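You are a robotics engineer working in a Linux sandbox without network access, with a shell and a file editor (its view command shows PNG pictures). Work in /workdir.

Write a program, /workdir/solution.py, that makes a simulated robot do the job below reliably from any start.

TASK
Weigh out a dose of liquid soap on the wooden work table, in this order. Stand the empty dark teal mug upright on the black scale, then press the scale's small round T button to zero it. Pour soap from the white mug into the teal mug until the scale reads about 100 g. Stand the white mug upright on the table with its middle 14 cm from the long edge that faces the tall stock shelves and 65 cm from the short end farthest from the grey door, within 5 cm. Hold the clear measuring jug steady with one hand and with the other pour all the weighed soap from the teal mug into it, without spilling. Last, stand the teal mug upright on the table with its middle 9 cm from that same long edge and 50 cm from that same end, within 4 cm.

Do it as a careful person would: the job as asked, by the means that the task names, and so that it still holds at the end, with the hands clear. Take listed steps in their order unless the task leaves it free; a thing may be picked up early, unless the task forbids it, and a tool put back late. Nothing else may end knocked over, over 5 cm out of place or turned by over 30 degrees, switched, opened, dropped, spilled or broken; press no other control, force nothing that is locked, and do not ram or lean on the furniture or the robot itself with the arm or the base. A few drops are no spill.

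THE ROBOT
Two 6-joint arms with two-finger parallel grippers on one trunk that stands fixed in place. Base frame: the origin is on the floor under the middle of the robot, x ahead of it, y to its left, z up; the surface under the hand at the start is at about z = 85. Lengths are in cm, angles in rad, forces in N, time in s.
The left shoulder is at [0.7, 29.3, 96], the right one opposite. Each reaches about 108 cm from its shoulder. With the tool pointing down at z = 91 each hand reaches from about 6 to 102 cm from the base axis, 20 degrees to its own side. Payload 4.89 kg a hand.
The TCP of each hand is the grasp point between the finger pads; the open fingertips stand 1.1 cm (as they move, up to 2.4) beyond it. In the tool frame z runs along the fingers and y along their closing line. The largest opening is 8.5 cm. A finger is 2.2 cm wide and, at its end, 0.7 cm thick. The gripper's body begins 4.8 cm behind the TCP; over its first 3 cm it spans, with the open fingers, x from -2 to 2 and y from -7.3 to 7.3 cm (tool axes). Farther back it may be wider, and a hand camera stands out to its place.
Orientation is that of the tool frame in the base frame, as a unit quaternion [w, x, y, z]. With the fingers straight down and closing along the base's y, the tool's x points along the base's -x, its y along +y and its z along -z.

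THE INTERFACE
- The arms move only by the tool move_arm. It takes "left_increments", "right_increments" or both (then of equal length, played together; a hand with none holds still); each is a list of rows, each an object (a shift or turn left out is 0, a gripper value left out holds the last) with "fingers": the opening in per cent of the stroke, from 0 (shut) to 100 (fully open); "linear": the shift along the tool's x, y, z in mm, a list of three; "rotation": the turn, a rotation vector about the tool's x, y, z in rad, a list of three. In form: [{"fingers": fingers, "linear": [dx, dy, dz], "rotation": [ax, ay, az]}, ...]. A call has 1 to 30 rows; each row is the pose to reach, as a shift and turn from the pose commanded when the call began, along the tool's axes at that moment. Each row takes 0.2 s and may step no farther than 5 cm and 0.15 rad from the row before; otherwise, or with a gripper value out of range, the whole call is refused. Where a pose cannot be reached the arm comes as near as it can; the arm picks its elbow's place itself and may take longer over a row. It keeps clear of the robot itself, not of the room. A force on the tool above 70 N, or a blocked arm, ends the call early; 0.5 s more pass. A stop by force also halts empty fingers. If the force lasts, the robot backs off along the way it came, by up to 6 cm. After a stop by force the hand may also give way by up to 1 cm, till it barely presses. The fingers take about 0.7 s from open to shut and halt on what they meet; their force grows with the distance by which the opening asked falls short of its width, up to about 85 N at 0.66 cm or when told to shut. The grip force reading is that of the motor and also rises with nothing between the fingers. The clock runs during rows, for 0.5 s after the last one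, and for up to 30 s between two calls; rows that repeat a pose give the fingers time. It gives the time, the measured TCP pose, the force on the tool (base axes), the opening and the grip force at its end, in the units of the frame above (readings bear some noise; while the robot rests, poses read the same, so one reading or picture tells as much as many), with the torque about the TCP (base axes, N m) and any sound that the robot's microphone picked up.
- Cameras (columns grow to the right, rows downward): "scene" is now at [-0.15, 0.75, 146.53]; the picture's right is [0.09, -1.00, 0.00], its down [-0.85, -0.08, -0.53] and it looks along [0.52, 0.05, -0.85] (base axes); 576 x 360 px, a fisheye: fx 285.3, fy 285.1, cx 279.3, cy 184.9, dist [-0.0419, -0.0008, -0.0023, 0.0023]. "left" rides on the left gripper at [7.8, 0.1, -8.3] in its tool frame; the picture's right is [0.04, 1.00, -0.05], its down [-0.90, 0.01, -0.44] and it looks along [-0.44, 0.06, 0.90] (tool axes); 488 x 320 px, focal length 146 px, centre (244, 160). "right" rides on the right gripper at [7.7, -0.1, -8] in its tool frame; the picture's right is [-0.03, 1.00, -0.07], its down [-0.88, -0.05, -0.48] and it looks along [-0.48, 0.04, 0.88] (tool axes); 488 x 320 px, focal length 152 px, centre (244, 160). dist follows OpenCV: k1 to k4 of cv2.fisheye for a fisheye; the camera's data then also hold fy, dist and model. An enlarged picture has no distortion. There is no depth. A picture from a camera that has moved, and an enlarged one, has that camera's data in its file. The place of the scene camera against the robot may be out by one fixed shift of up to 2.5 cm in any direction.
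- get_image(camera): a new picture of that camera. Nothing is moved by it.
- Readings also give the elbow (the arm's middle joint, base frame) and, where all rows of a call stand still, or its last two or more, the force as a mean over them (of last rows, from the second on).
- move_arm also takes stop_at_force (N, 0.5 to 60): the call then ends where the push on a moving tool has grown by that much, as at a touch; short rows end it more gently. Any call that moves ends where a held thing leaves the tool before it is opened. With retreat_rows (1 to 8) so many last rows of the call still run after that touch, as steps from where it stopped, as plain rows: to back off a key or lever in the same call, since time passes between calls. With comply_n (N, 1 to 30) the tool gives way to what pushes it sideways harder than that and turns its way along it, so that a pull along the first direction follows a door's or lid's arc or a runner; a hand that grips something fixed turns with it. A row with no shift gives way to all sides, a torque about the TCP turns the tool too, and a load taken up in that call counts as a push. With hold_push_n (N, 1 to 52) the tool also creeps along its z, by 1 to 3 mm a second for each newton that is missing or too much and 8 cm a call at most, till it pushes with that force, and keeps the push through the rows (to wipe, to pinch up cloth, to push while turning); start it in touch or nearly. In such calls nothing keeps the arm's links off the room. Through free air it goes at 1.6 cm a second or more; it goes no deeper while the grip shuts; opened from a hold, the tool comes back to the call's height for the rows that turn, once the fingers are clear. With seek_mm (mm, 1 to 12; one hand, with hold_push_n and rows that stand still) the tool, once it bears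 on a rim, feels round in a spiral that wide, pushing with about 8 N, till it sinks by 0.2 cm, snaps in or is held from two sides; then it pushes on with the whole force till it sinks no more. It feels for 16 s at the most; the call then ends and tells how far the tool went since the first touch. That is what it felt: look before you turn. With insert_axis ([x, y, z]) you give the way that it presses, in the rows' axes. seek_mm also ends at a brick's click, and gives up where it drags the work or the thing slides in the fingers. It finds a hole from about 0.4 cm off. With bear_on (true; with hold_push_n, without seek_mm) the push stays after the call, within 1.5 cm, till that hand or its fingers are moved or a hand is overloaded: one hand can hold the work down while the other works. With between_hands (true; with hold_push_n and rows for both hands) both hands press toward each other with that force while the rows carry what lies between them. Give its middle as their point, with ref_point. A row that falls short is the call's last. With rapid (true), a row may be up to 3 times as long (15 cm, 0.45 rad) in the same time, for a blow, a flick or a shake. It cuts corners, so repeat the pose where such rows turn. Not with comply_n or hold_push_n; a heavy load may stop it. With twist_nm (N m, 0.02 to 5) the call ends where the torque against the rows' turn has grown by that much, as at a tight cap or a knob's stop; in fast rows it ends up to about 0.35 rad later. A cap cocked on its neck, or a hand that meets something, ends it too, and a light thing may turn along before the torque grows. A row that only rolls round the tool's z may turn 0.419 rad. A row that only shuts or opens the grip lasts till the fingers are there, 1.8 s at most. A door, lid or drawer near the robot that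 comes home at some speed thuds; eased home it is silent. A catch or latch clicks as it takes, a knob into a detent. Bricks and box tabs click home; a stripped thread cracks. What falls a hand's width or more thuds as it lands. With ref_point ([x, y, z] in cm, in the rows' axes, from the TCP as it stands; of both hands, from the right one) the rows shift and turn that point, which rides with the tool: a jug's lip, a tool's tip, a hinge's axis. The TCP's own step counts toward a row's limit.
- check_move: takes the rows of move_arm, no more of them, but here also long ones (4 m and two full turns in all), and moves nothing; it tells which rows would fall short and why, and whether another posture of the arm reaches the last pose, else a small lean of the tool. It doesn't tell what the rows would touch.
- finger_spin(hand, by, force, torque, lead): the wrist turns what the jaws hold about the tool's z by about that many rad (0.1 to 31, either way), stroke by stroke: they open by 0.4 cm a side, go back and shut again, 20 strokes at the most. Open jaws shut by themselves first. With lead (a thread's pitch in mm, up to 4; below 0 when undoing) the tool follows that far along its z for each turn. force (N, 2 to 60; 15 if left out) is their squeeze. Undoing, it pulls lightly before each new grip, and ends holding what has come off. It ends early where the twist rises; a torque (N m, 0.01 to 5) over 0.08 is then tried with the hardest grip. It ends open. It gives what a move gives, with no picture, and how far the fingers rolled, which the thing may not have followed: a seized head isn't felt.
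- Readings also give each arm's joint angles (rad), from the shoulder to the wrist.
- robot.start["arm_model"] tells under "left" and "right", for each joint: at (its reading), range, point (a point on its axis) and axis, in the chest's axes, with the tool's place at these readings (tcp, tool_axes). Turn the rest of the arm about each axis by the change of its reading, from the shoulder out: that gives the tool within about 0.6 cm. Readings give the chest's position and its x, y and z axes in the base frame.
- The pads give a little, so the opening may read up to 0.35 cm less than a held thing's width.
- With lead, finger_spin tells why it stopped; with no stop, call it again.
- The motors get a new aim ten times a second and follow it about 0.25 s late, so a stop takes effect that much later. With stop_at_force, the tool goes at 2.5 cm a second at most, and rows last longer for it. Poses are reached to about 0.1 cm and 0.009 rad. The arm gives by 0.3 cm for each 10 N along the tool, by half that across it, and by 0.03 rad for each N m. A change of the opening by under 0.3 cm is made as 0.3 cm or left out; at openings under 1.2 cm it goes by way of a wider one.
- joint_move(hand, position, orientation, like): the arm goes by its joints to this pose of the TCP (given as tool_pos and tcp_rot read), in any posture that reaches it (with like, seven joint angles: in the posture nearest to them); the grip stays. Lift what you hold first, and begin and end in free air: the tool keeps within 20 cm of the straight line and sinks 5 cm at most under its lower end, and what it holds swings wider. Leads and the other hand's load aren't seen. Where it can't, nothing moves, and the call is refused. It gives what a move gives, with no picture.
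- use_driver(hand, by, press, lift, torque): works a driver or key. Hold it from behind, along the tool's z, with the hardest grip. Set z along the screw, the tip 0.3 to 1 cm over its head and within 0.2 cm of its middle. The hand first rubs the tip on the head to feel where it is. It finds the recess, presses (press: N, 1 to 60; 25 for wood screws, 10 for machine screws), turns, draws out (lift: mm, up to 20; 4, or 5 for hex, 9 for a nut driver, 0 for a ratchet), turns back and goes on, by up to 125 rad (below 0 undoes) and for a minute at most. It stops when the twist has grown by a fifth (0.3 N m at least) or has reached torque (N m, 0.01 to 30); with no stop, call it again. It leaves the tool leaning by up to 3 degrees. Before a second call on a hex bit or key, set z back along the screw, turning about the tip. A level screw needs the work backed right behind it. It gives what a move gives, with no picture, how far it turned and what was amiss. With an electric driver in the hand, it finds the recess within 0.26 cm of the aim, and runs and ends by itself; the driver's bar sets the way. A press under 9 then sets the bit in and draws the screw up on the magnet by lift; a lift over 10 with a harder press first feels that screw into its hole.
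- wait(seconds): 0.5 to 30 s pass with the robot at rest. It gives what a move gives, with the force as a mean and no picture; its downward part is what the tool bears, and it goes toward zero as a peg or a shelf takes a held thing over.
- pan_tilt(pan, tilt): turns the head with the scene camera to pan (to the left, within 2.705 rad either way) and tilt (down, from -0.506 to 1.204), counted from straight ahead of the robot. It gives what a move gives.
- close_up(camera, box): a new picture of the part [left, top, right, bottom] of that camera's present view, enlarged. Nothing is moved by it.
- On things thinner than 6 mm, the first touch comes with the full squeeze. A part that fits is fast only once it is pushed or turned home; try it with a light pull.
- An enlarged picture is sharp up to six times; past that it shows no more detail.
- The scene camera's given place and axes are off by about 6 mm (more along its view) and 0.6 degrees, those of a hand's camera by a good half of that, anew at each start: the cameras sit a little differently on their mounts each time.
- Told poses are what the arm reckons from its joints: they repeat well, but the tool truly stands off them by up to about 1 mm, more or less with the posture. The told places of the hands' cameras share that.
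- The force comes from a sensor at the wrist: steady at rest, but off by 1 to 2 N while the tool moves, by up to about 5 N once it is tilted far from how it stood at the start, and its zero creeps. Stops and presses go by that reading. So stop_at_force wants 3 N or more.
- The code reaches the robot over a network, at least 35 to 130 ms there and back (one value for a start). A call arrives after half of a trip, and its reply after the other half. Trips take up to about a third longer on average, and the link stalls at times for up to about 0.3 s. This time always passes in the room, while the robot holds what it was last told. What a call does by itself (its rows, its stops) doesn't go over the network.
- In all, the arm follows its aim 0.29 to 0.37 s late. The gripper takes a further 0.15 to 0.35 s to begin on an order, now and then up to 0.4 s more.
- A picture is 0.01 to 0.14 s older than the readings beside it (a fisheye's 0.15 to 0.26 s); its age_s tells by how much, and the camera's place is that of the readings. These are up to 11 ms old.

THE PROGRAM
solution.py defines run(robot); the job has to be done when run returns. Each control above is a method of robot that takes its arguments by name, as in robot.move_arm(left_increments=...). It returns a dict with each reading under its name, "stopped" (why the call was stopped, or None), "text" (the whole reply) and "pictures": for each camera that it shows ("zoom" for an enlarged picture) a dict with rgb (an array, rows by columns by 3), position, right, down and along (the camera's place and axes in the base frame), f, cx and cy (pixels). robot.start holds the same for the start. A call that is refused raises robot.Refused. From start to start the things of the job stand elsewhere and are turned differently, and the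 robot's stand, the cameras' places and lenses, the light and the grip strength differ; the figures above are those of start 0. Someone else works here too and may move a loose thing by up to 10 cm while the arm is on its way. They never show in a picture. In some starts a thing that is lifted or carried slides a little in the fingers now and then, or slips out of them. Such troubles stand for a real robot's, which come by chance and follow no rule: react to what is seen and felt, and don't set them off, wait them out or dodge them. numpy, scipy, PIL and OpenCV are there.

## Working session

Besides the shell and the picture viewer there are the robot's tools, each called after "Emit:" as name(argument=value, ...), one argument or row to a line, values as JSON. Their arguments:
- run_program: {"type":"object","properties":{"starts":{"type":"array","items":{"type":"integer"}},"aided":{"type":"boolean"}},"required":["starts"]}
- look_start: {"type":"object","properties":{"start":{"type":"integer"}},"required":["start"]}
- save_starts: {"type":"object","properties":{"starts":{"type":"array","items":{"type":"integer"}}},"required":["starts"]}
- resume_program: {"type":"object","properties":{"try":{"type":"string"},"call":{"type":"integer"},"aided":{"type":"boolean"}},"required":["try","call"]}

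Start 0 reads:
time_s: 0.0
left_tool_pos: [35.71, 15.08, 128.04]
left_tcp_rot: [0.0, 0.0, 1.0, 0.0]
left_force: [0.0, 0.0, 0.0]
left_moment: [0.0, 0.0, 0.0]
left_gripper_width: 8.51
left_finger_force: 0.0
left_joint angles: [0.396, -0.202, 0.0, 1.391, 1.189, 1.571, 0.394]
left_elbow: [-2.2, 44.71, 137.61]
right_tool_pos: [36.43, -13.42, 132.05]
right_tcp_rot: [0.0, 0.0, 1.0, 0.0]
right_force: [0.0, 0.0, 0.0]
right_moment: [0.0, 0.0, 0.0]
right_gripper_width: 8.51
right_finger_force: 0.0
right_joint angles: [0.428, -0.124, 0.0, 1.216, 1.093, 1.571, 0.426]
right_elbow: [0.89, -43.49, 138.19]
chest position: [-0.0, -0.01, 95.98]
chest axes: [[1.0, 0.0004, 0.0], [-0.0004, 1.0, 0.0], [0.0, 0.0, 1.0]]
head pan, tilt: [0.089, 1.018]
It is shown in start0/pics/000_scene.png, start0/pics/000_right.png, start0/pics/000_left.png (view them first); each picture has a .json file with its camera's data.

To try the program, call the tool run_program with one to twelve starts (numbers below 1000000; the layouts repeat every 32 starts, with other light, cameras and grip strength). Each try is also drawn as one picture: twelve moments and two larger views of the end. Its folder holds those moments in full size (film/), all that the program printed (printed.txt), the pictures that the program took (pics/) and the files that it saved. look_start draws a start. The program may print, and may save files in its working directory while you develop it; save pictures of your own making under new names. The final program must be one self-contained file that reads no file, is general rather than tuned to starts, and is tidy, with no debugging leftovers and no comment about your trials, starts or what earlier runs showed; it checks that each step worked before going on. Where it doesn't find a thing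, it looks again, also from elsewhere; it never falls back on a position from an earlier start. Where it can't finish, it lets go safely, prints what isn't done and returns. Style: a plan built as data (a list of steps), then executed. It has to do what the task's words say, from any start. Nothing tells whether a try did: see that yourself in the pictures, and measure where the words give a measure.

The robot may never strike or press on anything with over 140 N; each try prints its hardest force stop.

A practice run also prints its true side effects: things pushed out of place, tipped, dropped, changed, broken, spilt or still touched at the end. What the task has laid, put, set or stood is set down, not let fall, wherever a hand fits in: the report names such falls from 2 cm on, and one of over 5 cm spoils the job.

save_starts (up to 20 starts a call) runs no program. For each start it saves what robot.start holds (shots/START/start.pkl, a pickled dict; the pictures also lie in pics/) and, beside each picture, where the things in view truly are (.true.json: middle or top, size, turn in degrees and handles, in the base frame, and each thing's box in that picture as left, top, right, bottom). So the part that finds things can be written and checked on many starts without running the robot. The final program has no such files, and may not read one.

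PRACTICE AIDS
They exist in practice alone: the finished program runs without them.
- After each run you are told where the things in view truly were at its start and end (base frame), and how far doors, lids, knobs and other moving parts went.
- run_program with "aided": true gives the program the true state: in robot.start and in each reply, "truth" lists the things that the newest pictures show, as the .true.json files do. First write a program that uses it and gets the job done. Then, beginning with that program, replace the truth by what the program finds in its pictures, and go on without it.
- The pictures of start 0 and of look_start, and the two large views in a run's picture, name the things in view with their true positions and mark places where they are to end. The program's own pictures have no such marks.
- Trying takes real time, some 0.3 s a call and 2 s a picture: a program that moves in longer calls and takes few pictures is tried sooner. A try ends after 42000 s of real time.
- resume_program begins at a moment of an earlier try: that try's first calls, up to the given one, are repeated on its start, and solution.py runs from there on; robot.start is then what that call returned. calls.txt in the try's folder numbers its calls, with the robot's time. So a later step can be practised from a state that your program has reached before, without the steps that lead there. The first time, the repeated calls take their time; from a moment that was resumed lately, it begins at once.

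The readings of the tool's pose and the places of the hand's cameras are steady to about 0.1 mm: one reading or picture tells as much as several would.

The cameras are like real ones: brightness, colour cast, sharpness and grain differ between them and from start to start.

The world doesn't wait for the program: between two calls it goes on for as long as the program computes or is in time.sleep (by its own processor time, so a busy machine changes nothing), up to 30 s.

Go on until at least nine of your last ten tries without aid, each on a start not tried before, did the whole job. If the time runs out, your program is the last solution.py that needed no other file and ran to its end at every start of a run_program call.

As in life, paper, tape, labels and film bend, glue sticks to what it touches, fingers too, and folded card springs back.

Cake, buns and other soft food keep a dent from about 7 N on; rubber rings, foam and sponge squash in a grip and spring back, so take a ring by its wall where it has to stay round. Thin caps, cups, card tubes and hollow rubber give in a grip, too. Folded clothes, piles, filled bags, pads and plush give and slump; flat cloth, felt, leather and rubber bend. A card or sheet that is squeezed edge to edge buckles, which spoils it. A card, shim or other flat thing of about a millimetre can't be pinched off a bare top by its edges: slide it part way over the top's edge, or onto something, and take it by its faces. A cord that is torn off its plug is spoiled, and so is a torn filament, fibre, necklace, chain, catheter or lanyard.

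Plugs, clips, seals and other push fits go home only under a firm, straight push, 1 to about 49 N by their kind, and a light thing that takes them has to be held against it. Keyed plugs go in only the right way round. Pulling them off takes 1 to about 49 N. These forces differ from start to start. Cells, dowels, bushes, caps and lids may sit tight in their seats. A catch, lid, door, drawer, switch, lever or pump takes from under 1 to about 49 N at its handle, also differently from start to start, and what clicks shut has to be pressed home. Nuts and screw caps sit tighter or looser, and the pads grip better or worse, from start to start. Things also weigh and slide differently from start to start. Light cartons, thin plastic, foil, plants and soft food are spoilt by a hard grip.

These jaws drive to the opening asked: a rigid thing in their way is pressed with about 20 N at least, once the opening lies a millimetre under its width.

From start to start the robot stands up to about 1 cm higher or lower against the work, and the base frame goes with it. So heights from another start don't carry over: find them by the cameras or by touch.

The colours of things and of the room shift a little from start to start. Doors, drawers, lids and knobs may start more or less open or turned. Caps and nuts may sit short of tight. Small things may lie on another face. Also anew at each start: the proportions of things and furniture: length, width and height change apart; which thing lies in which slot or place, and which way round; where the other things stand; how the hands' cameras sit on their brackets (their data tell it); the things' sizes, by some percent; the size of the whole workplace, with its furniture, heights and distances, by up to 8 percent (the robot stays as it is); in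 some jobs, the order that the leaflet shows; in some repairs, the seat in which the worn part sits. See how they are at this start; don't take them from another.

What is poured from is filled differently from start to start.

```bash
cd /workdir; ls -laR . | head -50; cat start0/pics/*.json; nproc; free -g; python3 -V
```

```text
.:
total 16
drwxr-xr-x  4 agent agent 4096 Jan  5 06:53 .
drwxr-xr-x 22 root  root  4096 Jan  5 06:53 ..
drwxr-xr-x  2 agent agent 4096 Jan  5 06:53 pics
drwxr-xr-x  3 agent agent 4096 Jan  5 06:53 start0

./pics:
total 8
drwxr-xr-x 2 agent agent 4096 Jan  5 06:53 .
drwxr-xr-x 4 agent agent 4096 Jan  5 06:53 ..

./start0:
total 12
drwxr-xr-x 3 agent agent 4096 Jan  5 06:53 .
drwxr-xr-x 4 agent agent 4096 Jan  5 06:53 ..
drwxr-xr-x 2 agent agent 4096 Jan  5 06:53 pics

./start0/pics:
total 904
drwxr-xr-x 2 agent agent   4096 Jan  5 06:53 .
drwxr-xr-x 3 agent agent   4096 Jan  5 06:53 ..
-rw-r--r-- 1 agent agent    195 Jan  1  1970 000_left.json
-rw-r--r-- 1 agent agent 256667 Jan  1  1970 000_left.png
-rw-r--r-- 1 agent agent    197 Jan  1  1970 000_right.json
-rw-r--r-- 1 agent agent 303704 Jan  1  1970 000_right.png
-rw-r--r-- 1 agent agent    272 Jan  1  1970 000_scene.json
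-rw-r--r-- 1 agent agent 338979 Jan  1  1970 000_scene.png
{"position": [27.9, 15.24, 136.35], "right": [-0.0356, 0.9983, 0.0463], "down": [0.8985, 0.0117, 0.4386], "along": [0.4373, 0.0572, -0.8975], "f": 146.1, "cx": 244.0, "cy": 160.0, "age_s": 0.035}{"position": [28.73, -13.41, 139.96], "right": [0.0269, 0.9976, 0.0638], "down": [0.8768, -0.0542, 0.4779], "along": [0.4801, 0.0431, -0.8761], "f": 151.7, "cx": 244.0, "cy": 160.0, "age_s": 0.029}{"position": [-0.15, 0.75, 146.53], "right": [0.0892, -0.996, 0.0], "down": [-0.8472, -0.0759, -0.5258], "along": [0.5237, 0.0469, -0.8506], "f": 285.3, "cx": 279.3, "cy": 184.9, "fy": 285.1, "dist": [-0.0419, -0.0008, -0.0023, 0.0023], "model": "fisheye", "age_s": 0.236}2
               total        used        free      shared  buff/cache   available
Mem:               3           0           3           0           0           3
Swap:              0           0           0
Python 3.13.15
```

View /workdir/start0/pics/000_scene.png

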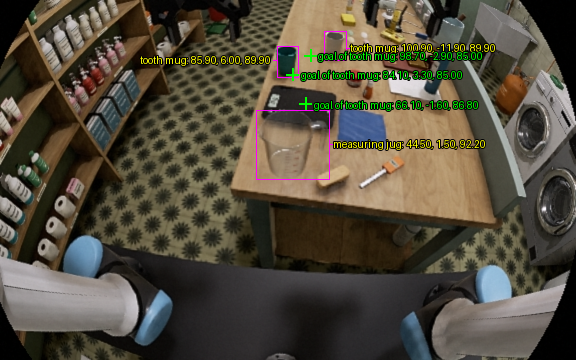

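View /workdir/start0/pics/000_right.png

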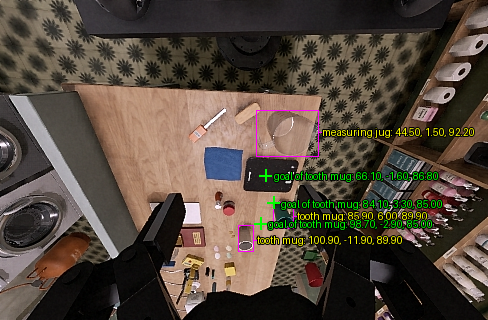

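View /workdir/start0/pics/000_left.png

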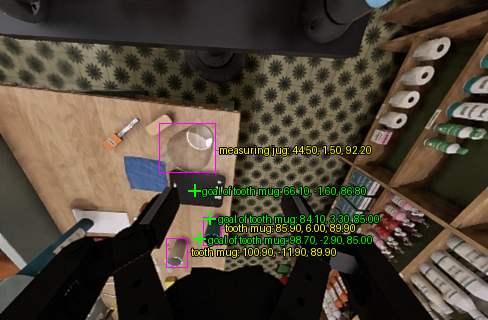

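Emit:
save_starts(
  starts=[0,1,2,3,4,5,6,7,8,9,10,11,12,13,14,15],
)

```text
shots/0: start.pkl, pics/000_scene.true.json, pics/000_right.true.json, pics/000_left.true.json
shots/1: start.pkl, pics/000_scene.true.json, pics/000_right.true.json, pics/000_left.true.json
shots/2: start.pkl, pics/000_scene.true.json, pics/000_right.true.json, pics/000_left.true.json
shots/3: start.pkl, pics/000_scene.true.json, pics/000_right.true.json, pics/000_left.true.json
shots/4: start.pkl, pics/000_scene.true.json, pics/000_right.true.json, pics/000_left.true.json
shots/5: start.pkl, pics/000_scene.true.json, pics/000_right.true.json, pics/000_left.true.json
shots/6: start.pkl, pics/000_scene.true.json, pics/000_right.true.json, pics/000_left.true.json
shots/7: start.pkl, pics/000_scene.true.json, pics/000_right.true.json, pics/000_left.true.json
shots/8: start.pkl, pics/000_scene.true.json, pics/000_right.true.json, pics/000_left.true.json
shots/9: start.pkl, pics/000_scene.true.json, pics/000_right.true.json, pics/000_left.true.json
shots/10: start.pkl, pics/000_scene.true.json, pics/000_right.true.json, pics/000_left.true.json
shots/11: start.pkl, pics/000_scene.true.json, pics/000_right.true.json, pics/000_left.true.json
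shots/12: start.pkl, pics/000_scene.true.json, pics/000_right.true.json, pics/000_left.true.json
shots/13: start.pkl, pics/000_scene.true.json, pics/000_right.true.json, pics/000_left.true.json
shots/14: start.pkl, pics/000_scene.true.json, pics/000_right.true.json, pics/000_left.true.json
shots/15: start.pkl, pics/000_scene.true.json, pics/000_right.true.json, pics/000_left.true.json
```

Emit:
look_start(
  start=1,
)

```text
time_s: 0.0
left_tool_pos: [41.37, 23.22, 127.1]
left_tcp_rot: [0.0, 0.0, 1.0, 0.0]
left_force: [0.0, 0.0, 0.0]
left_moment: [0.0, 0.0, 0.0]
left_gripper_width: 8.53
left_finger_force: 0.0
left_joint angles: [0.147, -0.213, 0.0, 1.426, 1.213, 1.571, 0.147]
left_elbow: [-2.99, 42.61, 137.5]
right_tool_pos: [38.56, -4.57, 125.28]
right_tcp_rot: [0.0, 0.001, 1.0, 0.0]
right_force: [0.0, 0.0, 0.0]
right_moment: [0.0, 0.0, 0.0]
right_gripper_width: 8.53
right_finger_force: 0.0
right_joint angles: [0.581, 0.003, 0.0, 1.283, 1.288, 1.571, 0.583]
right_elbow: [5.7, -41.29, 138.49]
chest position: [0.01, -0.0, 95.99]
chest axes: [[1.0, -0.0004, 0.0], [0.0004, 1.0, 0.0], [0.0, 0.0, 1.0]]
head pan, tilt: [0.202, 1.1]
pictures: runs/002_start1/pics/000_scene.png, runs/002_start1/pics/000_right.png, runs/002_start1/pics/000_left.png
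```

```bash
cd /workdir; cat shots/0/pics/000_scene.true.json; echo; python3 -c "
import pickle
d=pickle.load(open('shots/0/start.pkl','rb'))
for k,v in d.items():
    if k=='pictures':
        for c,p in v.items():
            print(c,{a:(b if a!='rgb' else b.shape) for a,b in p.items()})
    else: print(k,repr(v))
"; pip list 2>/dev/null
```

```text
{"time_s": 0.0, "things": [{"name": "tooth mug", "centre": [85.9, 6.0, 89.9], "size": [7.4, 7.0, 9.8], "yaw": 46.0, "tilt": 0, "foot_top_z": [85.0, 94.8], "box": [277, 46, 298, 77]}, {"name": "table scale pan", "top": [66.1, -1.6, 86.8], "size": [14.6, 14.0], "yaw": 173.0}, {"name": "tooth mug", "centre": [100.9, -11.9, 89.9], "size": [7.4, 7.0, 9.8], "yaw": -68.0, "tilt": 0, "foot_top_z": [85.0, 94.8], "box": [324, 31, 346, 60]}, {"name": "work table", "top": [128.6, -4.7, 85.0], "size": [170.0, 22.0], "yaw": 176.0}, {"name": "measuring jug", "centre": [44.5, 1.5, 92.2], "size": [17.3, 12.0, 14.5], "yaw": -70.0, "tilt": 0, "foot_top_z": [85.0, 99.5], "handles": [[47.3, -6.0, 93.0]], "box": [256, 110, 329, 179]}]}
stopped None
text 'time_s: 0.0\nleft_tool_pos: [35.71, 15.08, 128.04]\nleft_tcp_rot: [0.0, 0.0, 1.0, 0.0]\nleft_force: [0.0, 0.0, 0.0]\nleft_moment: [0.0, 0.0, 0.0]\nleft_gripper_width: 8.51\nleft_finger_force: 0.0\nleft_joint angles: [0.396, -0.202, 0.0, 1.391, 1.189, 1.571, 0.394]\nleft_elbow: [-2.2, 44.71, 137.61]\nright_tool_pos: [36.43, -13.42, 132.05]\nright_tcp_rot: [0.0, 0.0, 1.0, 0.0]\nright_force: [0.0, 0.0, 0.0]\nright_moment: [0.0, 0.0, 0.0]\nright_gripper_width: 8.51\nright_finger_force: 0.0\nright_joint angles: [0.428, -0.124, 0.0, 1.216, 1.093, 1.571, 0.426]\nright_elbow: [0.89, -43.49, 138.19]\nchest position: [-0.0, -0.01, 95.98]\nchest axes: [[1.0, 0.0004, 0.0], [-0.0004, 1.0, 0.0], [0.0, 0.0,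 1.0]]\nhead pan, tilt: [0.089, 1.018]'
time_s 0.0
left_tool_pos [35.71, 15.08, 128.04]
left_tcp_rot [0.0, 0.0, 1.0, 0.0]
left_force [0.0, 0.0, 0.0]
left_moment [0.0, 0.0, 0.0]
left_gripper_width 8.51
left_finger_force 0.0
left_joint angles [0.396, -0.202, 0.0, 1.391, 1.189, 1.571, 0.394]
left_elbow [-2.2, 44.71, 137.61]
right_tool_pos [36.43, -13.42, 132.05]
right_tcp_rot [0.0, 0.0, 1.0, 0.0]
right_force [0.0, 0.0, 0.0]
right_moment [0.0, 0.0, 0.0]
right_gripper_width 8.51
right_finger_force 0.0
right_joint angles [0.428, -0.124, 0.0, 1.216, 1.093, 1.571, 0.426]
right_elbow [0.89, -43.49, 138.19]
chest position [-0.0, -0.01, 95.98]
chest axes [[1.0, 0.0004, 0.0], [-0.0004, 1.0, 0.0], [0.0, 0.0, 1.0]]
head pan, tilt [0.089, 1.018]
scene {'position': array([ -0.15,   0.75, 146.53]), 'right': array([ 0.0892, -0.996 ,  0.    ]), 'down': array([-0.8472, -0.0759, -0.5258]), 'along': array([ 0.5237,  0.0469, -0.8506]), 'f': 285.3, 'cx': 279.3, 'cy': 184.9, 'fy': 285.1, 'dist': array([-0.0419, -0.0008, -0.0023,  0.0023]), 'model': 'fisheye', 'age_s': 0.236, 'rgb': (360, 576, 3)}
right {'position': array([ 28.73, -13.41, 139.96]), 'right': array([0.0269, 0.9976, 0.0638]), 'down': array([ 0.8768, -0.0542,  0.4779]), 'along': array([ 0.4801,  0.0431, -0.8761]), 'f': 151.7, 'cx': 244.0, 'cy': 160.0, 'age_s': 0.029, 'rgb': (320, 488, 3)}
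left {'position': array([ 27.9 ,  15.24, 136.35]), 'right': array([-0.0356,  0.9983,  0.0463]), 'down': array([0.8985, 0.0117, 0.4386]), 'along': array([ 0.4373,  0.0572, -0.8975]), 'f': 146.1, 'cx': 244.0, 'cy': 160.0, 'age_s': 0.035, 'rgb': (320, 488, 3)}
arm_model {'left': {'at': [0.39549, -0.20333, 0.0, 1.39173, 1.18857, 1.57027, 0.39497], 'range': [[-2.96706, 2.96706], [-1.65806, 1.95477], [0.0, 0.0], [0.03491, 2.86234], [-1.15192, 4.76475], [-2.96706, 2.96706], [-3.05433, 3.05433]], 'point': [[6.0, 42.0, 0.0], [0.68, 29.26, 0.0], [0.68, 29.26, 0.0], [-2.19, 44.66, 41.62], [31.38, 30.65, 56.25], [26.48, 18.93, 56.25], [35.71, 15.07, 46.25]], 'axis': [[0.0, 0.0, -1.0], [0.3852, 0.9228, 0.0], [0.0, 0.0, 0.0], [0.3852, 0.9228, 0.0], [-0.3852, -0.9228, 0.0], [0.9228, -0.3852, 0.0001], [0.0001, 0.0005, 1.0]], 'slides': [False, False, False, False, False, False, False], 'tcp': [35.71, 15.07, 32.05], 'tool_axes': [[-1.0, 0.0004, 0.0001], [0.0004, 1.0, -0.0005], [-0.0001, -0.0005, -1.0]]}, 'right': {'at': [0.42708, -0.12427, 0.0, 1.21615, 1.0917, 1.57097, 0.42673], 'range': [[-2.96706, 2.96706], [-1.65806, 1.95477], [0.0, 0.0], [0.03491, 2.86234], [-1.15192, 4.76475], [-2.96706, 2.96706], [-3.05433, 3.05433]], 'point': [[6.0, -42.0, 0.0], [0.28, -29.44, 0.0], [0.28, -29.44, 0.0], [0.91, -43.55, 42.17], [32.58, -29.13, 60.23], [27.32, -17.57, 60.23], [36.42, -13.43, 50.23]], 'axis': [[0.0, 0.0, 1.0], [-0.4143, 0.9102, 0.0], [0.0, 0.0, 0.0], [-0.4143, 0.9102, 0.0], [0.4143, -0.9102, 0.0], [-0.9102, -0.4143, 0.0002], [-0.0001, -0.0002, -1.0]], 'slides': [False, False, False, False, False, False, False], 'tcp': [36.42, -13.44, 36.03], 'tool_axes': [[-1.0, -0.0004, 0.0001], [-0.0004, 1.0, -0.0002], [-0.0001, -0.0002, -1.0]]}}
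```

```bash
cd /workdir; mkdir -p dev; cat > dev/sheet.py <<'E'
import sys,cv2,numpy as np
def sheet(files,out,cols,scale=1):
    ims=[cv2.imread(f) if isinstance(f,str) else f for f in files]
    ims=[cv2.resize(i,None,fx=scale,fy=scale,interpolation=cv2.INTER_CUBIC if scale>1 else cv2.INTER_AREA) for i in ims]
    h=max(i.shape[0] for i in ims);w=max(i.shape[1] for i in ims)
    rows=(len(ims)+cols-1)//cols
    S=np.zeros((rows*h,cols*w,3),np.uint8)
    for k,i in enumerate(ims):
        S[k//cols*h:k//cols*h+i.shape[0],k%cols*w:k%cols*w+i.shape[1]]=i
    cv2.imwrite(out,S)
if __name__=='__main__':
    sheet(sys.argv[4:],sys.argv[1],int(sys.argv[2]),float(sys.argv[3]))
E
python3 dev/sheet.py pics/s1.png 3 1 shots/{0,1,2,3,4,5,6,7,8}/pics/000_scene.png; python3 dev/sheet.py pics/s2.png 3 1 shots/{9,10,11,12,13,14,15}/pics/000_scene.png
```

```text
(no output)
```

View /workdir/pics/s1.png

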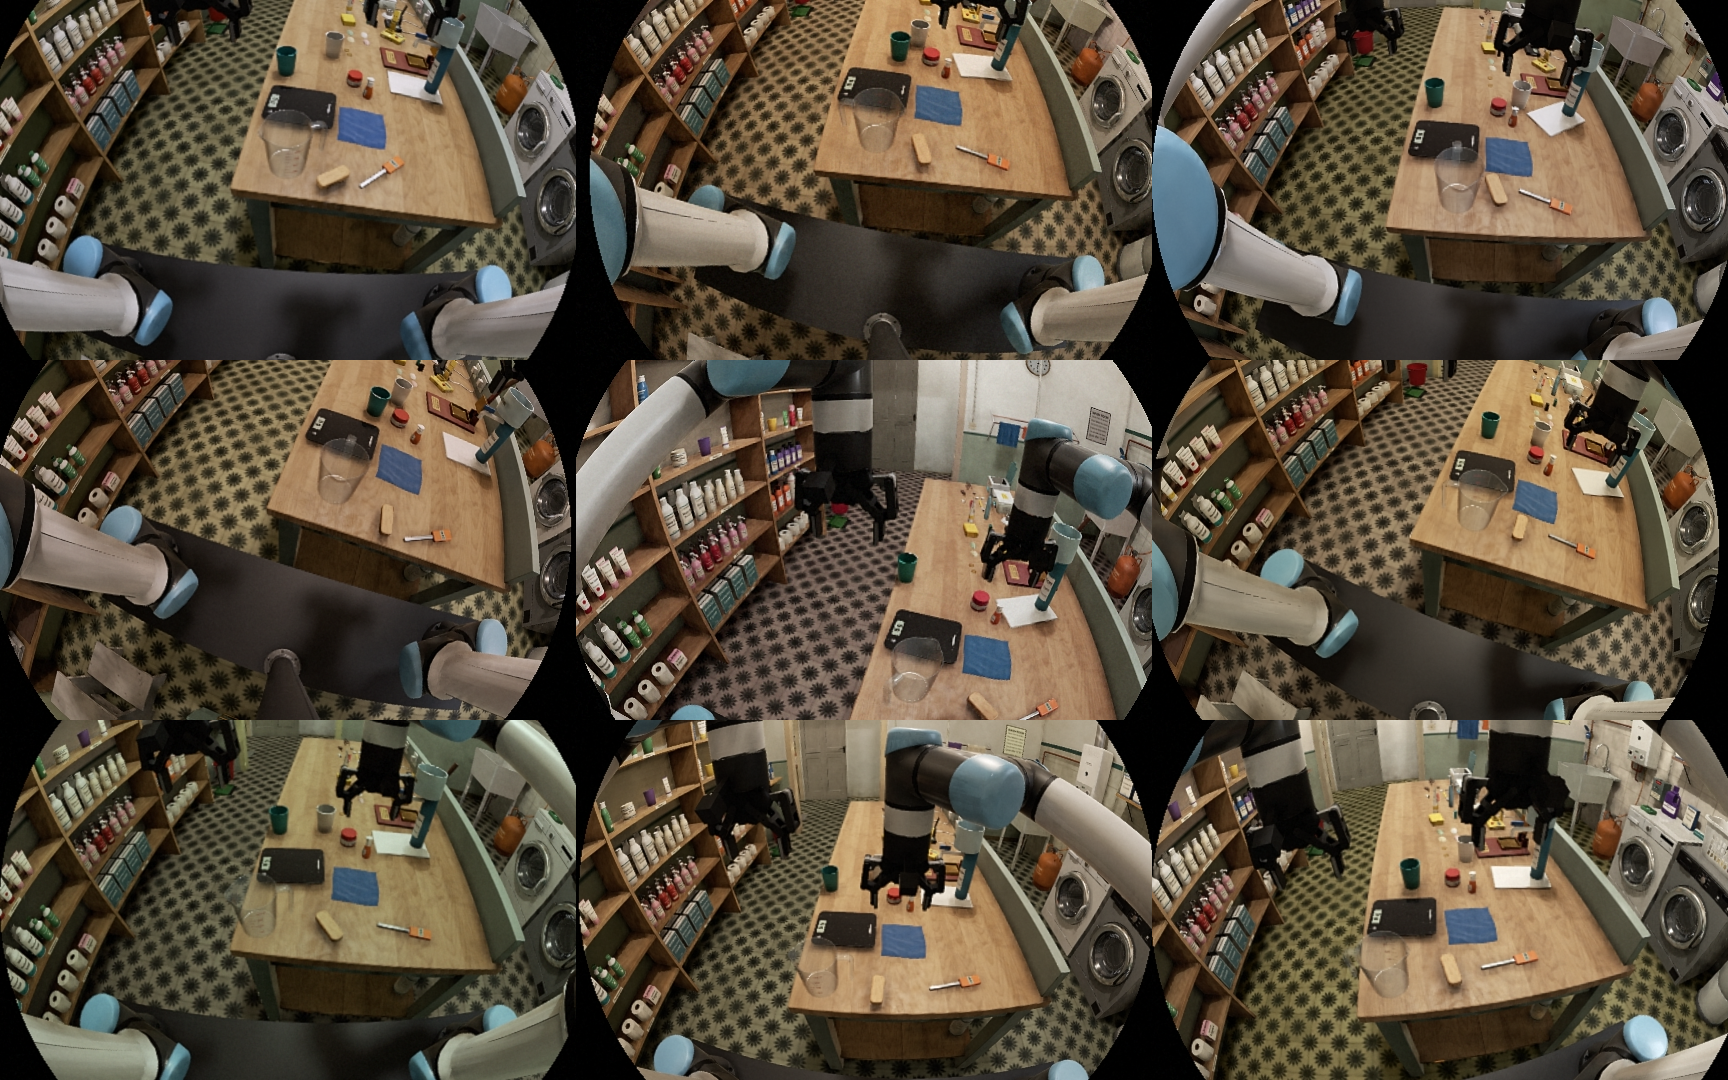

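```bash
cd /workdir; cat > dev/truth.py <<'E'
import json,glob,sys,pickle
for s in sorted(int(p.split('/')[1]) for p in glob.glob('shots/*')):
    seen={}
    for c in ('scene','left','right'):
        for t in json.load(open(f'shots/{s}/pics/000_{c}.true.json'))['things']:
            t.pop('box',None)
            seen[(t['name'],tuple(t.get('centre',t.get('top'))))]=t
    d=pickle.load(open(f'shots/{s}/start.pkl','rb'))
    print('==',s,d['left_tool_pos'],d['right_tool_pos'],d['chest position'],d['head pan, tilt'])
    for k in sorted(seen):
        t=seen[k]; print('   ',' '.join(f'{v}' for a,v in t.items()))
E
python3 dev/truth.py; python3 -c "
import cv2,scipy,numpy,PIL;print(cv2.__version__,scipy.__version__,numpy.__version__,PIL.__version__)"; python3 -c "import torch" ; python3 -c "import sklearn"; python3 -c "import matplotlib"; which gcc g++ cc
```

```text
== 0 [35.71, 15.08, 128.04] [36.43, -13.42, 132.05] [-0.0, -0.01, 95.98] [0.089, 1.018]
    measuring jug [44.5, 1.5, 92.2] [17.3, 12.0, 14.5] -70.0 0 [85.0, 99.5] [[47.3, -6.0, 93.0]]
    table scale pan [66.1, -1.6, 86.8] [14.6, 14.0] 173.0
    tooth mug [85.9, 6.0, 89.9] [7.4, 7.0, 9.8] 46.0 0 [85.0, 94.8]
    tooth mug [100.9, -11.9, 89.9] [7.4, 7.0, 9.8] -68.0 0 [85.0, 94.8]
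    work table [128.6, -4.7, 85.0] [170.0, 22.0] 176.0
== 1 [41.37, 23.22, 127.1] [38.56, -4.57, 125.28] [0.01, -0.0, 95.99] [0.202, 1.1]
    bath thermometer [41.7, -19.5, 84.6] [3.4, 17.0, 1.2] 170.0 0 [84.0, 85.2]
    measuring jug [41.4, 13.1, 91.3] [17.3, 12.0, 14.5] 85.0 0 [84.0, 98.5] [[42.1, 21.1, 92.0]]
    nail brush [38.7, -1.2, 85.8] [9.6, 3.7, 3.5] -158.0 0 [84.0, 87.5]
    table scale pan [60.6, 14.1, 85.8] [14.6, 14.0] -180.0
    tooth mug [80.2, 11.1, 88.9] [7.4, 7.0, 9.8] -169.0 0 [84.0, 93.8]
    tooth mug [91.5, 5.0, 88.9] [7.4, 7.0, 9.8] -97.0 0 [84.0, 93.8]
    work table [123.8, 20.7, 84.0] [170.0, 22.0] -175.0
== 2 [48.9, 27.41, 123.55] [38.47, -5.06, 127.08] [-0.01, 0.0, 96.01] [0.173, 0.937]
    bath thermometer [43.0, -19.2, 85.9] [3.4, 17.0, 1.2] 165.0 0 [85.3, 86.5]
    measuring jug [41.2, 6.6, 92.6] [17.3, 12.0, 14.5] 12.0 0 [85.3, 99.8] [[49.1, 8.2, 93.3]]
    nail brush [43.1, -4.1, 87.0] [10.3, 3.9, 3.3] -158.0 0 [85.3, 88.6]
    table scale [60.7, 13.3, 86.2] [17.0, 22.0, 1.8] -177.0 0 [85.3, 87.1]
    table scale pan [60.8, 11.5, 87.1] [14.6, 14.0] -177.0
    tooth mug [81.1, 21.0, 90.3] [7.4, 7.0, 9.8] 131.0 0 [85.3, 95.2]
    tooth mug [87.2, -11.4, 90.3] [7.4, 7.0, 9.8] -175.0 0 [85.3, 95.2]
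    work table [123.4, 18.6, 85.3] [170.0, 22.0] -174.0
== 3 [35.88, 14.68, 131.92] [36.5, -12.98, 131.34] [0.02, 0.0, 95.99] [0.314, 1.176]
    measuring jug [41.3, 0.6, 91.5] [17.3, 12.0, 14.5] -4.0 0 [84.3, 98.8] [[49.3, 0.0, 92.2]]
    table scale pan [61.7, 0.5, 86.1] [14.6, 14.0] 176.0
    tooth mug [79.3, -6.5, 89.2] [7.4, 7.0, 9.8] -156.0 0 [84.3, 94.1]
    tooth mug [91.8, -15.3, 89.2] [7.4, 7.0, 9.8] -9.0 0 [84.3, 94.1]
    work table [123.0, 0.8, 84.3] [170.0, 22.0] 179.0
== 4 [35.44, 15.77, 132.13] [45.38, -13.78, 120.81] [-0.0, -0.02, 96.01] [0.239, 0.559]
    bath thermometer [33.9, -32.9, 85.8] [3.4, 17.0, 1.2] -156.0 0 [85.2, 86.4]
    blue cleaning cloth [53.1, -19.7, 85.3] [[60.0, -27.2, 85.3], [61.1, -12.5, 85.3], [46.4, -11.8, 85.3], [45.3, -26.4, 85.3]] 85.5 [[61.1, -12.5, 85.3], [46.4, -11.8, 85.3], [45.3, -26.4, 85.3], [60.0, -27.2, 85.3]] 1.0
    face cream lid [75.4, -17.9, 89.7] [6.0, 6.0, 1.5] 179.0 0 [89.0, 90.4]
    guest shampoo bottle [68.5, -23.2, 88.8] [3.2, 3.2, 7.1] -179.0 0 [85.2, 92.3]
    guest shampoo flip top [68.5, -23.1, 92.8] [[68.5, -22.1, 93.0]] turns [1.0, 0.02, 0.0] [68.5, -24.2, 92.4] -0.0 [0.0, 150.0]
    measuring jug [38.3, 2.8, 92.4] [17.3, 12.0, 14.5] 147.0 0 [85.2, 99.7] [[31.6, 7.1, 93.2]]
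    nail brush [34.7, -17.2, 86.8] [9.6, 3.6, 3.2] -137.0 0 [85.2, 88.4]
    table scale [57.7, 0.2, 86.1] [17.0, 22.0, 1.8] 173.0 0 [85.2, 87.0]
    table scale pan [57.4, -1.5, 87.0] [14.6, 14.0] 173.0
    table scale tare button [53.2, 9.4, 87.1] [[53.2, 9.4, 87.2]] slides [0.0, 0.0, -1.0] -0.0 [0.0, 0.2]
    tooth mug [85.5, 10.1, 90.1] [7.4, 7.0, 9.8] -151.0 0 [85.2, 95.0]
    tooth mug [94.3, -23.4, 90.1] [7.4, 7.0, 9.8] -13.0 0 [85.2, 95.0]
    water softener tap [74.6, -33.2, 108.7] [[74.6, -33.2, 108.8]] turns [0.0, 0.0, 1.0] [74.6, -33.2, 108.2] 0.0 [0.0, 90.0]
    work table [120.8, -1.4, 85.2] [170.0, 22.0] 179.0
== 5 [33.62, 19.47, 133.98] [46.01, -11.52, 121.22] [0.01, 0.01, 96.0] [0.415, 1.031]
    bath thermometer [50.5, -22.9, 86.2] [3.4, 17.0, 1.2] 178.0 0 [85.6, 86.8]
    blue cleaning cloth [63.4, -8.3, 85.7] [[71.0, -15.2, 85.7], [70.7, -0.5, 85.7], [56.0, -1.1, 85.7], [56.2, -15.8, 85.7]] 85.9 [[70.7, -0.5, 85.7], [56.0, -1.1, 85.7], [56.2, -15.8, 85.7], [71.0, -15.2, 85.7]] 1.0
    guest shampoo flip top [79.6, -10.4, 94.1] [[79.7, -9.4, 94.3]] turns [1.0, -0.02, 0.0] [79.6, -11.4, 93.7] -0.0 [0.0, 150.0]
    measuring jug [47.2, 10.6, 92.9] [17.3, 12.0, 14.5] 102.0 0 [85.6, 100.1] [[45.5, 18.5, 93.6]]
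    nail brush [48.3, -4.8, 87.2] [9.0, 3.4, 3.2] 179.0 0 [85.6, 88.8]
    table scale pan [68.6, 10.1, 87.4] [14.6, 14.0] -172.0
    tooth mug [92.3, 16.5, 90.5] [7.4, 7.0, 9.8] 87.0 0 [85.6, 95.5]
    tooth mug [97.4, -4.5, 90.5] [7.4, 7.0, 9.8] 82.0 0 [85.6, 95.5]
    water softener tap [84.9, -29.3, 109.1] [[84.9, -29.3, 109.2]] turns [0.0, 0.0, 1.0] [84.9, -29.3, 108.6] 0.0 [0.0, 90.0]
    work table [129.2, 15.9, 85.6] [170.0, 22.0] -176.0
== 6 [34.99, 16.73, 132.46] [45.73, -12.57, 120.87] [-0.01, 0.0, 95.99] [0.017, 0.887]
    bath thermometer [41.2, -29.5, 85.9] [3.4, 17.0, 1.2] 167.0 0 [85.3, 86.5]
    blue cleaning cloth [58.5, -16.4, 85.4] [[64.9, -24.3, 85.4], [67.0, -9.8, 85.4], [52.4, -8.1, 85.4], [50.3, -22.6, 85.4]] 85.5 [[67.0, -9.8, 85.4], [52.4, -8.1, 85.4], [50.3, -22.6, 85.4], [64.9, -24.3, 85.4]] 1.0
    guest shampoo bottle [73.4, -21.9, 89.2] [3.2, 3.2, 7.8] 178.0 0 [85.3, 93.1]
    guest shampoo flip top [73.4, -21.8, 93.6] [[73.5, -20.8, 93.8]] turns [1.0, -0.03, 0.0] [73.4, -22.9, 93.2] -0.0 [0.0, 150.0]
    measuring jug [43.1, 11.3, 92.5] [17.3, 12.0, 14.5] -75.0 0 [85.3, 99.8] [[45.2, 3.5, 93.2]]
    nail brush [41.2, -7.0, 86.9] [10.1, 3.8, 3.2] -149.0 0 [85.3, 88.5]
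    table scale [66.2, 4.6, 86.2] [17.0, 22.0, 1.8] 179.0 0 [85.3, 87.1]
    table scale pan [66.2, 2.8, 87.1] [14.6, 14.0] 179.0
    tooth mug [87.5, 10.3, 90.2] [7.4, 7.0, 9.8] 148.0 0 [85.3, 95.1]
    tooth mug [89.2, -7.5, 90.2] [7.4, 7.0, 9.8] -19.0 0 [85.3, 95.1]
    work table [127.2, -2.5, 85.3] [170.0, 22.0] 175.0
== 7 [33.67, 19.24, 133.75] [38.59, -3.7, 120.8] [0.01, 0.01, 95.99] [0.066, 0.66]
    bath thermometer [43.4, -24.0, 85.8] [3.4, 17.0, 1.2] -169.0 0 [85.2, 86.4]
    blue cleaning cloth [61.2, -8.3, 85.3] [[68.6, -15.5, 85.3], [68.9, -0.7, 85.3], [54.1, -0.8, 85.3], [53.8, -15.5, 85.3]] 85.5 [[68.9, -0.7, 85.3], [54.1, -0.8, 85.3], [53.8, -15.5, 85.3], [68.6, -15.5, 85.3]] 1.0
    measuring jug [41.8, 15.0, 92.5] [17.3, 12.0, 14.5] -84.0 0 [85.2, 99.7] [[42.7, 7.0, 93.2]]
    nail brush [39.8, -0.3, 86.8] [9.3, 3.5, 3.2] 178.0 0 [85.2, 88.4]
    table scale pan [64.6, 10.5, 87.0] [14.6, 14.0] -179.0
    tooth mug [89.8, 22.0, 90.2] [7.4, 7.0, 9.8] 75.0 0 [85.2, 95.1]
    tooth mug [100.8, 1.9, 90.2] [7.4, 7.0, 9.8] -169.0 0 [85.2, 95.1]
    work table [127.8, 13.7, 85.2] [170.0, 22.0] -178.0
== 8 [36.94, 11.89, 127.97] [34.7, -17.33, 130.22] [-0.01, -0.0, 96.01] [-0.239, 0.738]
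    measuring jug [45.1, 7.5, 92.8] [17.3, 12.0, 14.5] 76.0 0 [85.6, 100.1] [[47.1, 15.3, 93.6]]
    nail brush [43.7, -10.2, 87.4] [9.8, 3.7, 3.7] -176.0 0 [85.6, 89.3]
    table scale pan [67.9, -1.9, 87.4] [14.6, 14.0] 169.0
    tooth mug [85.5, -5.3, 90.5] [7.4, 7.0, 9.8] 68.0 0 [85.6, 95.4]
    tooth mug [97.5, -29.5, 90.5] [7.4, 7.0, 9.8] 82.0 0 [85.6, 95.4]
    work table [129.1, -7.1, 85.6] [170.0, 22.0] 175.0
== 9 [33.51, 19.52, 129.87] [45.73, -12.61, 120.14] [-0.0, 0.01, 96.01] [-0.202, 0.67]
    bath thermometer [39.8, -16.8, 85.2] [3.4, 17.0, 1.2] -167.0 0 [84.6, 85.8]
    blue cleaning cloth [60.0, -11.8, 84.7] [[67.2, -19.0, 84.7], [67.7, -4.3, 84.7], [52.9, -4.2, 84.7], [52.5, -19.0, 84.7]] 84.9 [[67.7, -4.3, 84.7], [52.9, -4.2, 84.7], [52.5, -19.0, 84.7], [67.2, -19.0, 84.7]] 1.0
    guest shampoo bottle [76.0, -14.4, 88.3] [3.5, 3.5, 7.3] -180.0 0 [84.6, 91.9]
    guest shampoo flip top [76.0, -14.3, 92.4] [[76.0, -13.1, 92.6]] turns [1.0, 0.01, 0.0] [76.0, -15.5, 92.0] -0.0 [0.0, 150.0]
    measuring jug [43.1, 9.8, 91.8] [17.3, 12.0, 14.5] -14.0 0 [84.6, 99.1] [[50.9, 7.9, 92.6]]
    nail brush [46.0, -8.2, 86.4] [9.8, 3.7, 3.6] 130.0 0 [84.6, 88.2]
    table scale [63.7, 9.2, 85.5] [17.0, 22.0, 1.8] -176.0 0 [84.6, 86.4]
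    table scale pan [63.9, 7.4, 86.4] [14.6, 14.0] -176.0
    table scale tare button [57.6, 17.4, 86.5] [[57.6, 17.4, 86.6]] slides [0.0, 0.0, -1.0] -0.0 [0.0, 0.2]
    tooth mug [83.9, 7.6, 89.5] [7.4, 7.0, 9.8] -107.0 0 [84.6, 94.4]
    tooth mug [95.3, -7.3, 89.5] [7.4, 7.0, 9.8] 149.0 0 [84.6, 94.4]
    water softener tap [81.2, -25.7, 108.1] [[81.2, -25.7, 108.2]] turns [0.0, 0.0, 1.0] [81.2, -25.7, 107.6] 0.0 [0.0, 90.0]
    work table [126.7, 9.6, 84.6] [170.0, 22.0] -179.0
== 10 [42.37, 21.27, 126.59] [35.61, -15.35, 132.33] [-0.01, -0.02, 95.98] [0.056, 0.752]
    measuring jug [40.0, -0.9, 93.1] [17.3, 12.0, 14.5] 178.0 0 [85.8, 100.3] [[32.0, -0.6, 93.8]]
    nail brush [36.9, -11.3, 87.6] [9.3, 3.5, 3.6] 162.0 0 [85.8, 89.4]
    table scale pan [64.8, -1.7, 87.6] [14.6, 14.0] 179.0
    tooth mug [86.3, 7.1, 90.7] [7.4, 7.0, 9.8] 29.0 0 [85.8, 95.6]
    tooth mug [92.0, -24.0, 90.7] [7.4, 7.0, 9.8] -66.0 0 [85.8, 95.6]
    work table [125.9, -4.0, 85.8] [170.0, 22.0] 178.0
== 11 [40.32, 24.99, 127.86] [46.33, -10.18, 119.86] [-0.01, 0.0, 96.0] [0.04, 1.021]
    bath thermometer [38.1, -25.2, 84.9] [3.4, 17.0, 1.2] -168.0 0 [84.3, 85.5]
    blue cleaning cloth [54.5, -12.3, 84.4] [[61.6, -19.7, 84.4], [62.3, -4.9, 84.4], [47.6, -4.7, 84.4], [46.9, -19.4, 84.4]] 84.6 [[62.3, -4.9, 84.4], [47.6, -4.7, 84.4], [46.9, -19.4, 84.4], [61.6, -19.7, 84.4]] 1.0
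    face cream lid [76.7, -9.8, 88.3] [5.6, 5.6, 1.3] -180.0 0 [87.7, 89.0]
    guest shampoo bottle [68.8, -15.8, 87.9] [3.5, 3.5, 7.2] -177.0 0 [84.3, 91.5]
    guest shampoo flip top [68.8, -15.7, 92.0] [[68.8, -14.6, 92.2]] turns [1.0, 0.05, 0.0] [68.9, -16.9, 91.6] -0.0 [0.0, 150.0]
    measuring jug [36.2, 12.0, 91.6] [17.3, 12.0, 14.5] 131.0 0 [84.3, 98.8] [[30.9, 18.1, 92.3]]
    nail brush [37.0, -11.5, 86.1] [10.1, 3.8, 3.6] 174.0 0 [84.3, 87.9]
    table scale [58.5, 8.9, 85.2] [17.0, 22.0, 1.8] -179.0 0 [84.3, 86.1]
    table scale pan [58.5, 7.1, 86.1] [14.6, 14.0] -179.0
    tooth mug [77.9, 9.7, 89.2] [7.4, 7.0, 9.8] -56.0 0 [84.3, 94.1]
    tooth mug [92.9, -14.5, 89.2] [7.4, 7.0, 9.8] -95.0 0 [84.3, 94.1]
    water softener tap [74.0, -30.9, 107.8] [[74.0, -30.9, 107.9]] turns [0.0, 0.0, 1.0] [74.0, -30.9, 107.3] 0.0 [0.0, 90.0]
    work table [121.6, 8.1, 84.3] [170.0, 22.0] -180.0
== 12 [36.37, 13.57, 130.63] [34.29, -18.06, 132.84] [0.0, 0.01, 96.02] [0.4, 0.738]
    measuring jug [37.3, 2.5, 93.0] [17.3, 12.0, 14.5] 1.0 0 [85.8, 100.3] [[45.3, 2.7, 93.7]]
    nail brush [37.1, -15.4, 87.6] [8.9, 3.4, 3.6] -135.0 0 [85.8, 89.4]
    table scale pan [56.3, -6.6, 87.6] [14.6, 14.0] 178.0
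    tooth mug [72.4, -3.9, 90.7] [7.4, 7.0, 9.8] 148.0 0 [85.8, 95.6]
    tooth mug [98.7, -15.5, 90.7] [7.4, 7.0, 9.8] 18.0 0 [85.8, 95.6]
    work table [118.8, -10.6, 85.8] [170.0, 22.0] 175.0
== 13 [44.04, 17.64, 125.48] [51.39, -22.55, 121.53] [-0.0, 0.0, 95.99] [0.093, 0.487]
    bath thermometer [39.4, -31.1, 86.6] [3.4, 17.0, 1.2] 156.0 0 [86.0, 87.2]
    blue cleaning cloth [60.1, -18.0, 86.1] [[66.4, -26.1, 86.1], [68.7, -11.5, 86.1], [54.1, -9.6, 86.1], [51.8, -24.1, 86.1]] 86.3 [[68.7, -11.5, 86.1], [54.1, -9.6, 86.1], [51.8, -24.1, 86.1], [66.4, -26.1, 86.1]] 1.0
    face cream lid [82.5, -18.1, 90.5] [5.3, 5.3, 1.5] 174.0 0 [89.7, 91.2]
    guest shampoo bottle [75.2, -24.6, 89.6] [3.5, 3.5, 7.2] 176.0 0 [86.0, 93.2]
    guest shampoo flip top [75.2, -24.5, 93.7] [[75.3, -23.3, 93.9]] turns [1.0, -0.07, 0.0] [75.1, -25.7, 93.3] -0.0 [0.0, 150.0]
    measuring jug [46.1, 7.3, 93.2] [17.3, 12.0, 14.5] 7.0 0 [86.0, 100.5] [[54.1, 8.2, 94.0]]
    nail brush [44.1, -6.1, 87.7] [9.7, 3.7, 3.3] 168.0 0 [86.0, 89.3]
    table scale [66.8, 1.1, 86.9] [17.0, 22.0, 1.8] 174.0 0 [86.0, 87.8]
    table scale pan [66.6, -0.7, 87.8] [14.6, 14.0] 174.0
    table scale tare button [62.3, 10.3, 87.9] [[62.3, 10.3, 88.1]] slides [0.0, 0.0, -1.0] -0.0 [0.0, 0.2]
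    tooth mug [92.1, 0.8, 90.9] [7.4, 7.0, 9.8] -126.0 0 [86.0, 95.8]
    tooth mug [97.2, -18.8, 90.9] [7.4, 7.0, 9.8] -12.0 0 [86.0, 95.8]
    water softener [78.9, -40.3, 102.7] [14.0, 22.0, 33.5] -176.0 0 [86.0, 119.5]
    water softener tap [78.6, -36.1, 109.5] [[78.6, -36.1, 109.6]] turns [0.0, 0.0, 1.0] [78.6, -36.1, 109.0] 0.0 [0.0, 90.0]
    work table [129.1, -5.4, 86.0] [170.0, 22.0] 174.0
== 14 [49.17, 26.97, 122.97] [37.71, -8.96, 122.53] [0.0, 0.01, 95.99] [-0.113, 0.82]
    bath thermometer [48.2, -17.0, 85.1] [3.4, 17.0, 1.2] -160.0 0 [84.5, 85.7]
    blue cleaning cloth [61.5, -9.0, 84.6] [[68.9, -16.1, 84.6], [69.1, -1.4, 84.6], [54.3, -1.6, 84.6], [54.2, -16.3, 84.6]] 84.7 [[69.1, -1.4, 84.6], [54.3, -1.6, 84.6], [54.2, -16.3, 84.6], [68.9, -16.1, 84.6]] 1.0
    measuring jug [42.8, 7.7, 91.7] [17.3, 12.0, 14.5] -21.0 0 [84.5, 99.0] [[50.3, 4.8, 92.4]]
    nail brush [40.0, -2.1, 86.2] [9.3, 3.5, 3.5] 172.0 0 [84.5, 88.0]
    table scale [65.9, 12.7, 85.4] [17.0, 22.0, 1.8] 178.0 0 [84.5, 86.3]
    table scale pan [65.8, 10.9, 86.3] [14.6, 14.0] 178.0
    tooth mug [89.9, 20.9, 89.4] [7.4, 7.0, 9.8] 54.0 0 [84.5, 94.3]
    tooth mug [94.2, -4.1, 89.4] [7.4, 7.0, 9.8] -137.0 0 [84.5, 94.3]
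    work table [127.9, 13.6, 84.5] [170.0, 22.0] -178.0
== 15 [32.23, 21.67, 133.43] [37.89, -8.51, 129.15] [-0.02, -0.0, 96.0] [-0.29, 0.745]
    bath thermometer [38.6, -14.4, 85.6] [3.4, 17.0, 1.2] -161.0 0 [85.0, 86.2]
    measuring jug [44.1, 12.9, 92.3] [17.3, 12.0, 14.5] 15.0 0 [85.0, 99.5] [[51.9, 14.9, 93.0]]
    nail brush [45.9, -2.3, 86.9] [10.2, 3.9, 3.7] -169.0 0 [85.0, 88.7]
    table scale pan [65.8, 8.5, 86.8] [14.6, 14.0] 173.0
    tooth mug [86.7, 16.0, 89.9] [7.4, 7.0, 9.8] -98.0 0 [85.0, 94.8]
    tooth mug [95.9, -6.1, 89.9] [7.4, 7.0, 9.8] -42.0 0 [85.0, 94.8]
    work table [128.1, 7.0, 85.0] [170.0, 22.0] 179.0
4.12.0 1.16.1 2.3.5 12.3.0Traceback (most recent call last):
  File "<string>", line 1, in <module>
    import torch
ModuleNotFoundError: No module named 'torch'
Traceback (most recent call last):
  File "<string>", line 1, in <module>
    import sklearn
ModuleNotFoundError: No module named 'sklearn'
Traceback (most recent call last):
  File "<string>", line 1, in <module>
    import matplotlib
ModuleNotFoundError: No module named 'matplotlib'
which: no gcc in (/usr/local/sbin:/usr/local/bin:/usr/sbin:/usr/bin:/sbin:/bin)
which: no g++ in (/usr/local/sbin:/usr/local/bin:/usr/sbin:/usr/bin:/sbin:/bin)
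which: no cc in (/usr/local/sbin:/usr/local/bin:/usr/sbin:/usr/bin:/sbin:/bin)
```

View /workdir/runs/002_start1/pics/000_scene.png

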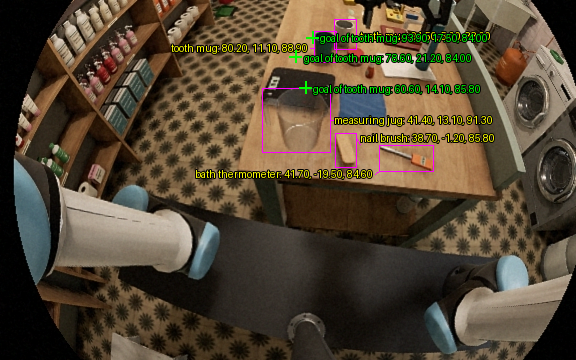

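```bash
cd /workdir; cat > solution.py <<'E'
import numpy as np, pickle
from scipy.spatial.transform import Rotation as Rot
def q(R):
    x,y,z,w=Rot.from_matrix(R).as_quat(); return [w,x,y,z]
def run(robot):
    out=[]
    def rec(r):
        out.append(r); print(r['text'][:1500], list(r['pictures'])); print('--'); return r
    rec(robot.joint_move(hand='right',position=[35,-45,125],orientation=[0,0,1,0]))
    rec(robot.joint_move(hand='left',position=[35,45,125],orientation=[0,0,1,0]))
    rec(robot.pan_tilt(pan=0.0,tilt=0.75))
    rec(robot.get_image(camera='scene'))
    rec(robot.close_up(camera='scene',box=[180,90,420,300]))
    rec(robot.close_up(camera='scene',box=[230,150,326,210]))
    rec(robot.close_up(camera='scene',box=[240,95,336,155]))
    rec(robot.close_up(camera='scene',box=[215,185,343,265]))
    rec(robot.joint_move(hand='left',position=[70,8,102],orientation=[0,0,1,0]))
    rec(robot.get_image(camera='left'))
    rec(robot.close_up(camera='left',box=[122,40,366,200]))
    rec(robot.move_arm(left_increments=[{'linear':[0,0,-30*k]} for k in range(1,5)]))
    rec(robot.joint_move(hand='left',position=[50,3,112],orientation=[0,0,1,0]))
    rec(robot.close_up(camera='left',box=[122,10,366,170]))
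    R=Rot.from_euler('y',-0.7).as_matrix()@np.diag([-1,1,-1])
    rec(robot.joint_move(hand='right',position=[92,-14,112],orientation=q(R)))
    rec(robot.get_image(camera='right'))
    rec(robot.wait(seconds=0.5))
    print(robot.check_move(right_increments=[{'linear':[0,0,300]}]))
    pickle.dump(out,open('log.pkl','wb'))
E
```

```text
(no output)
```

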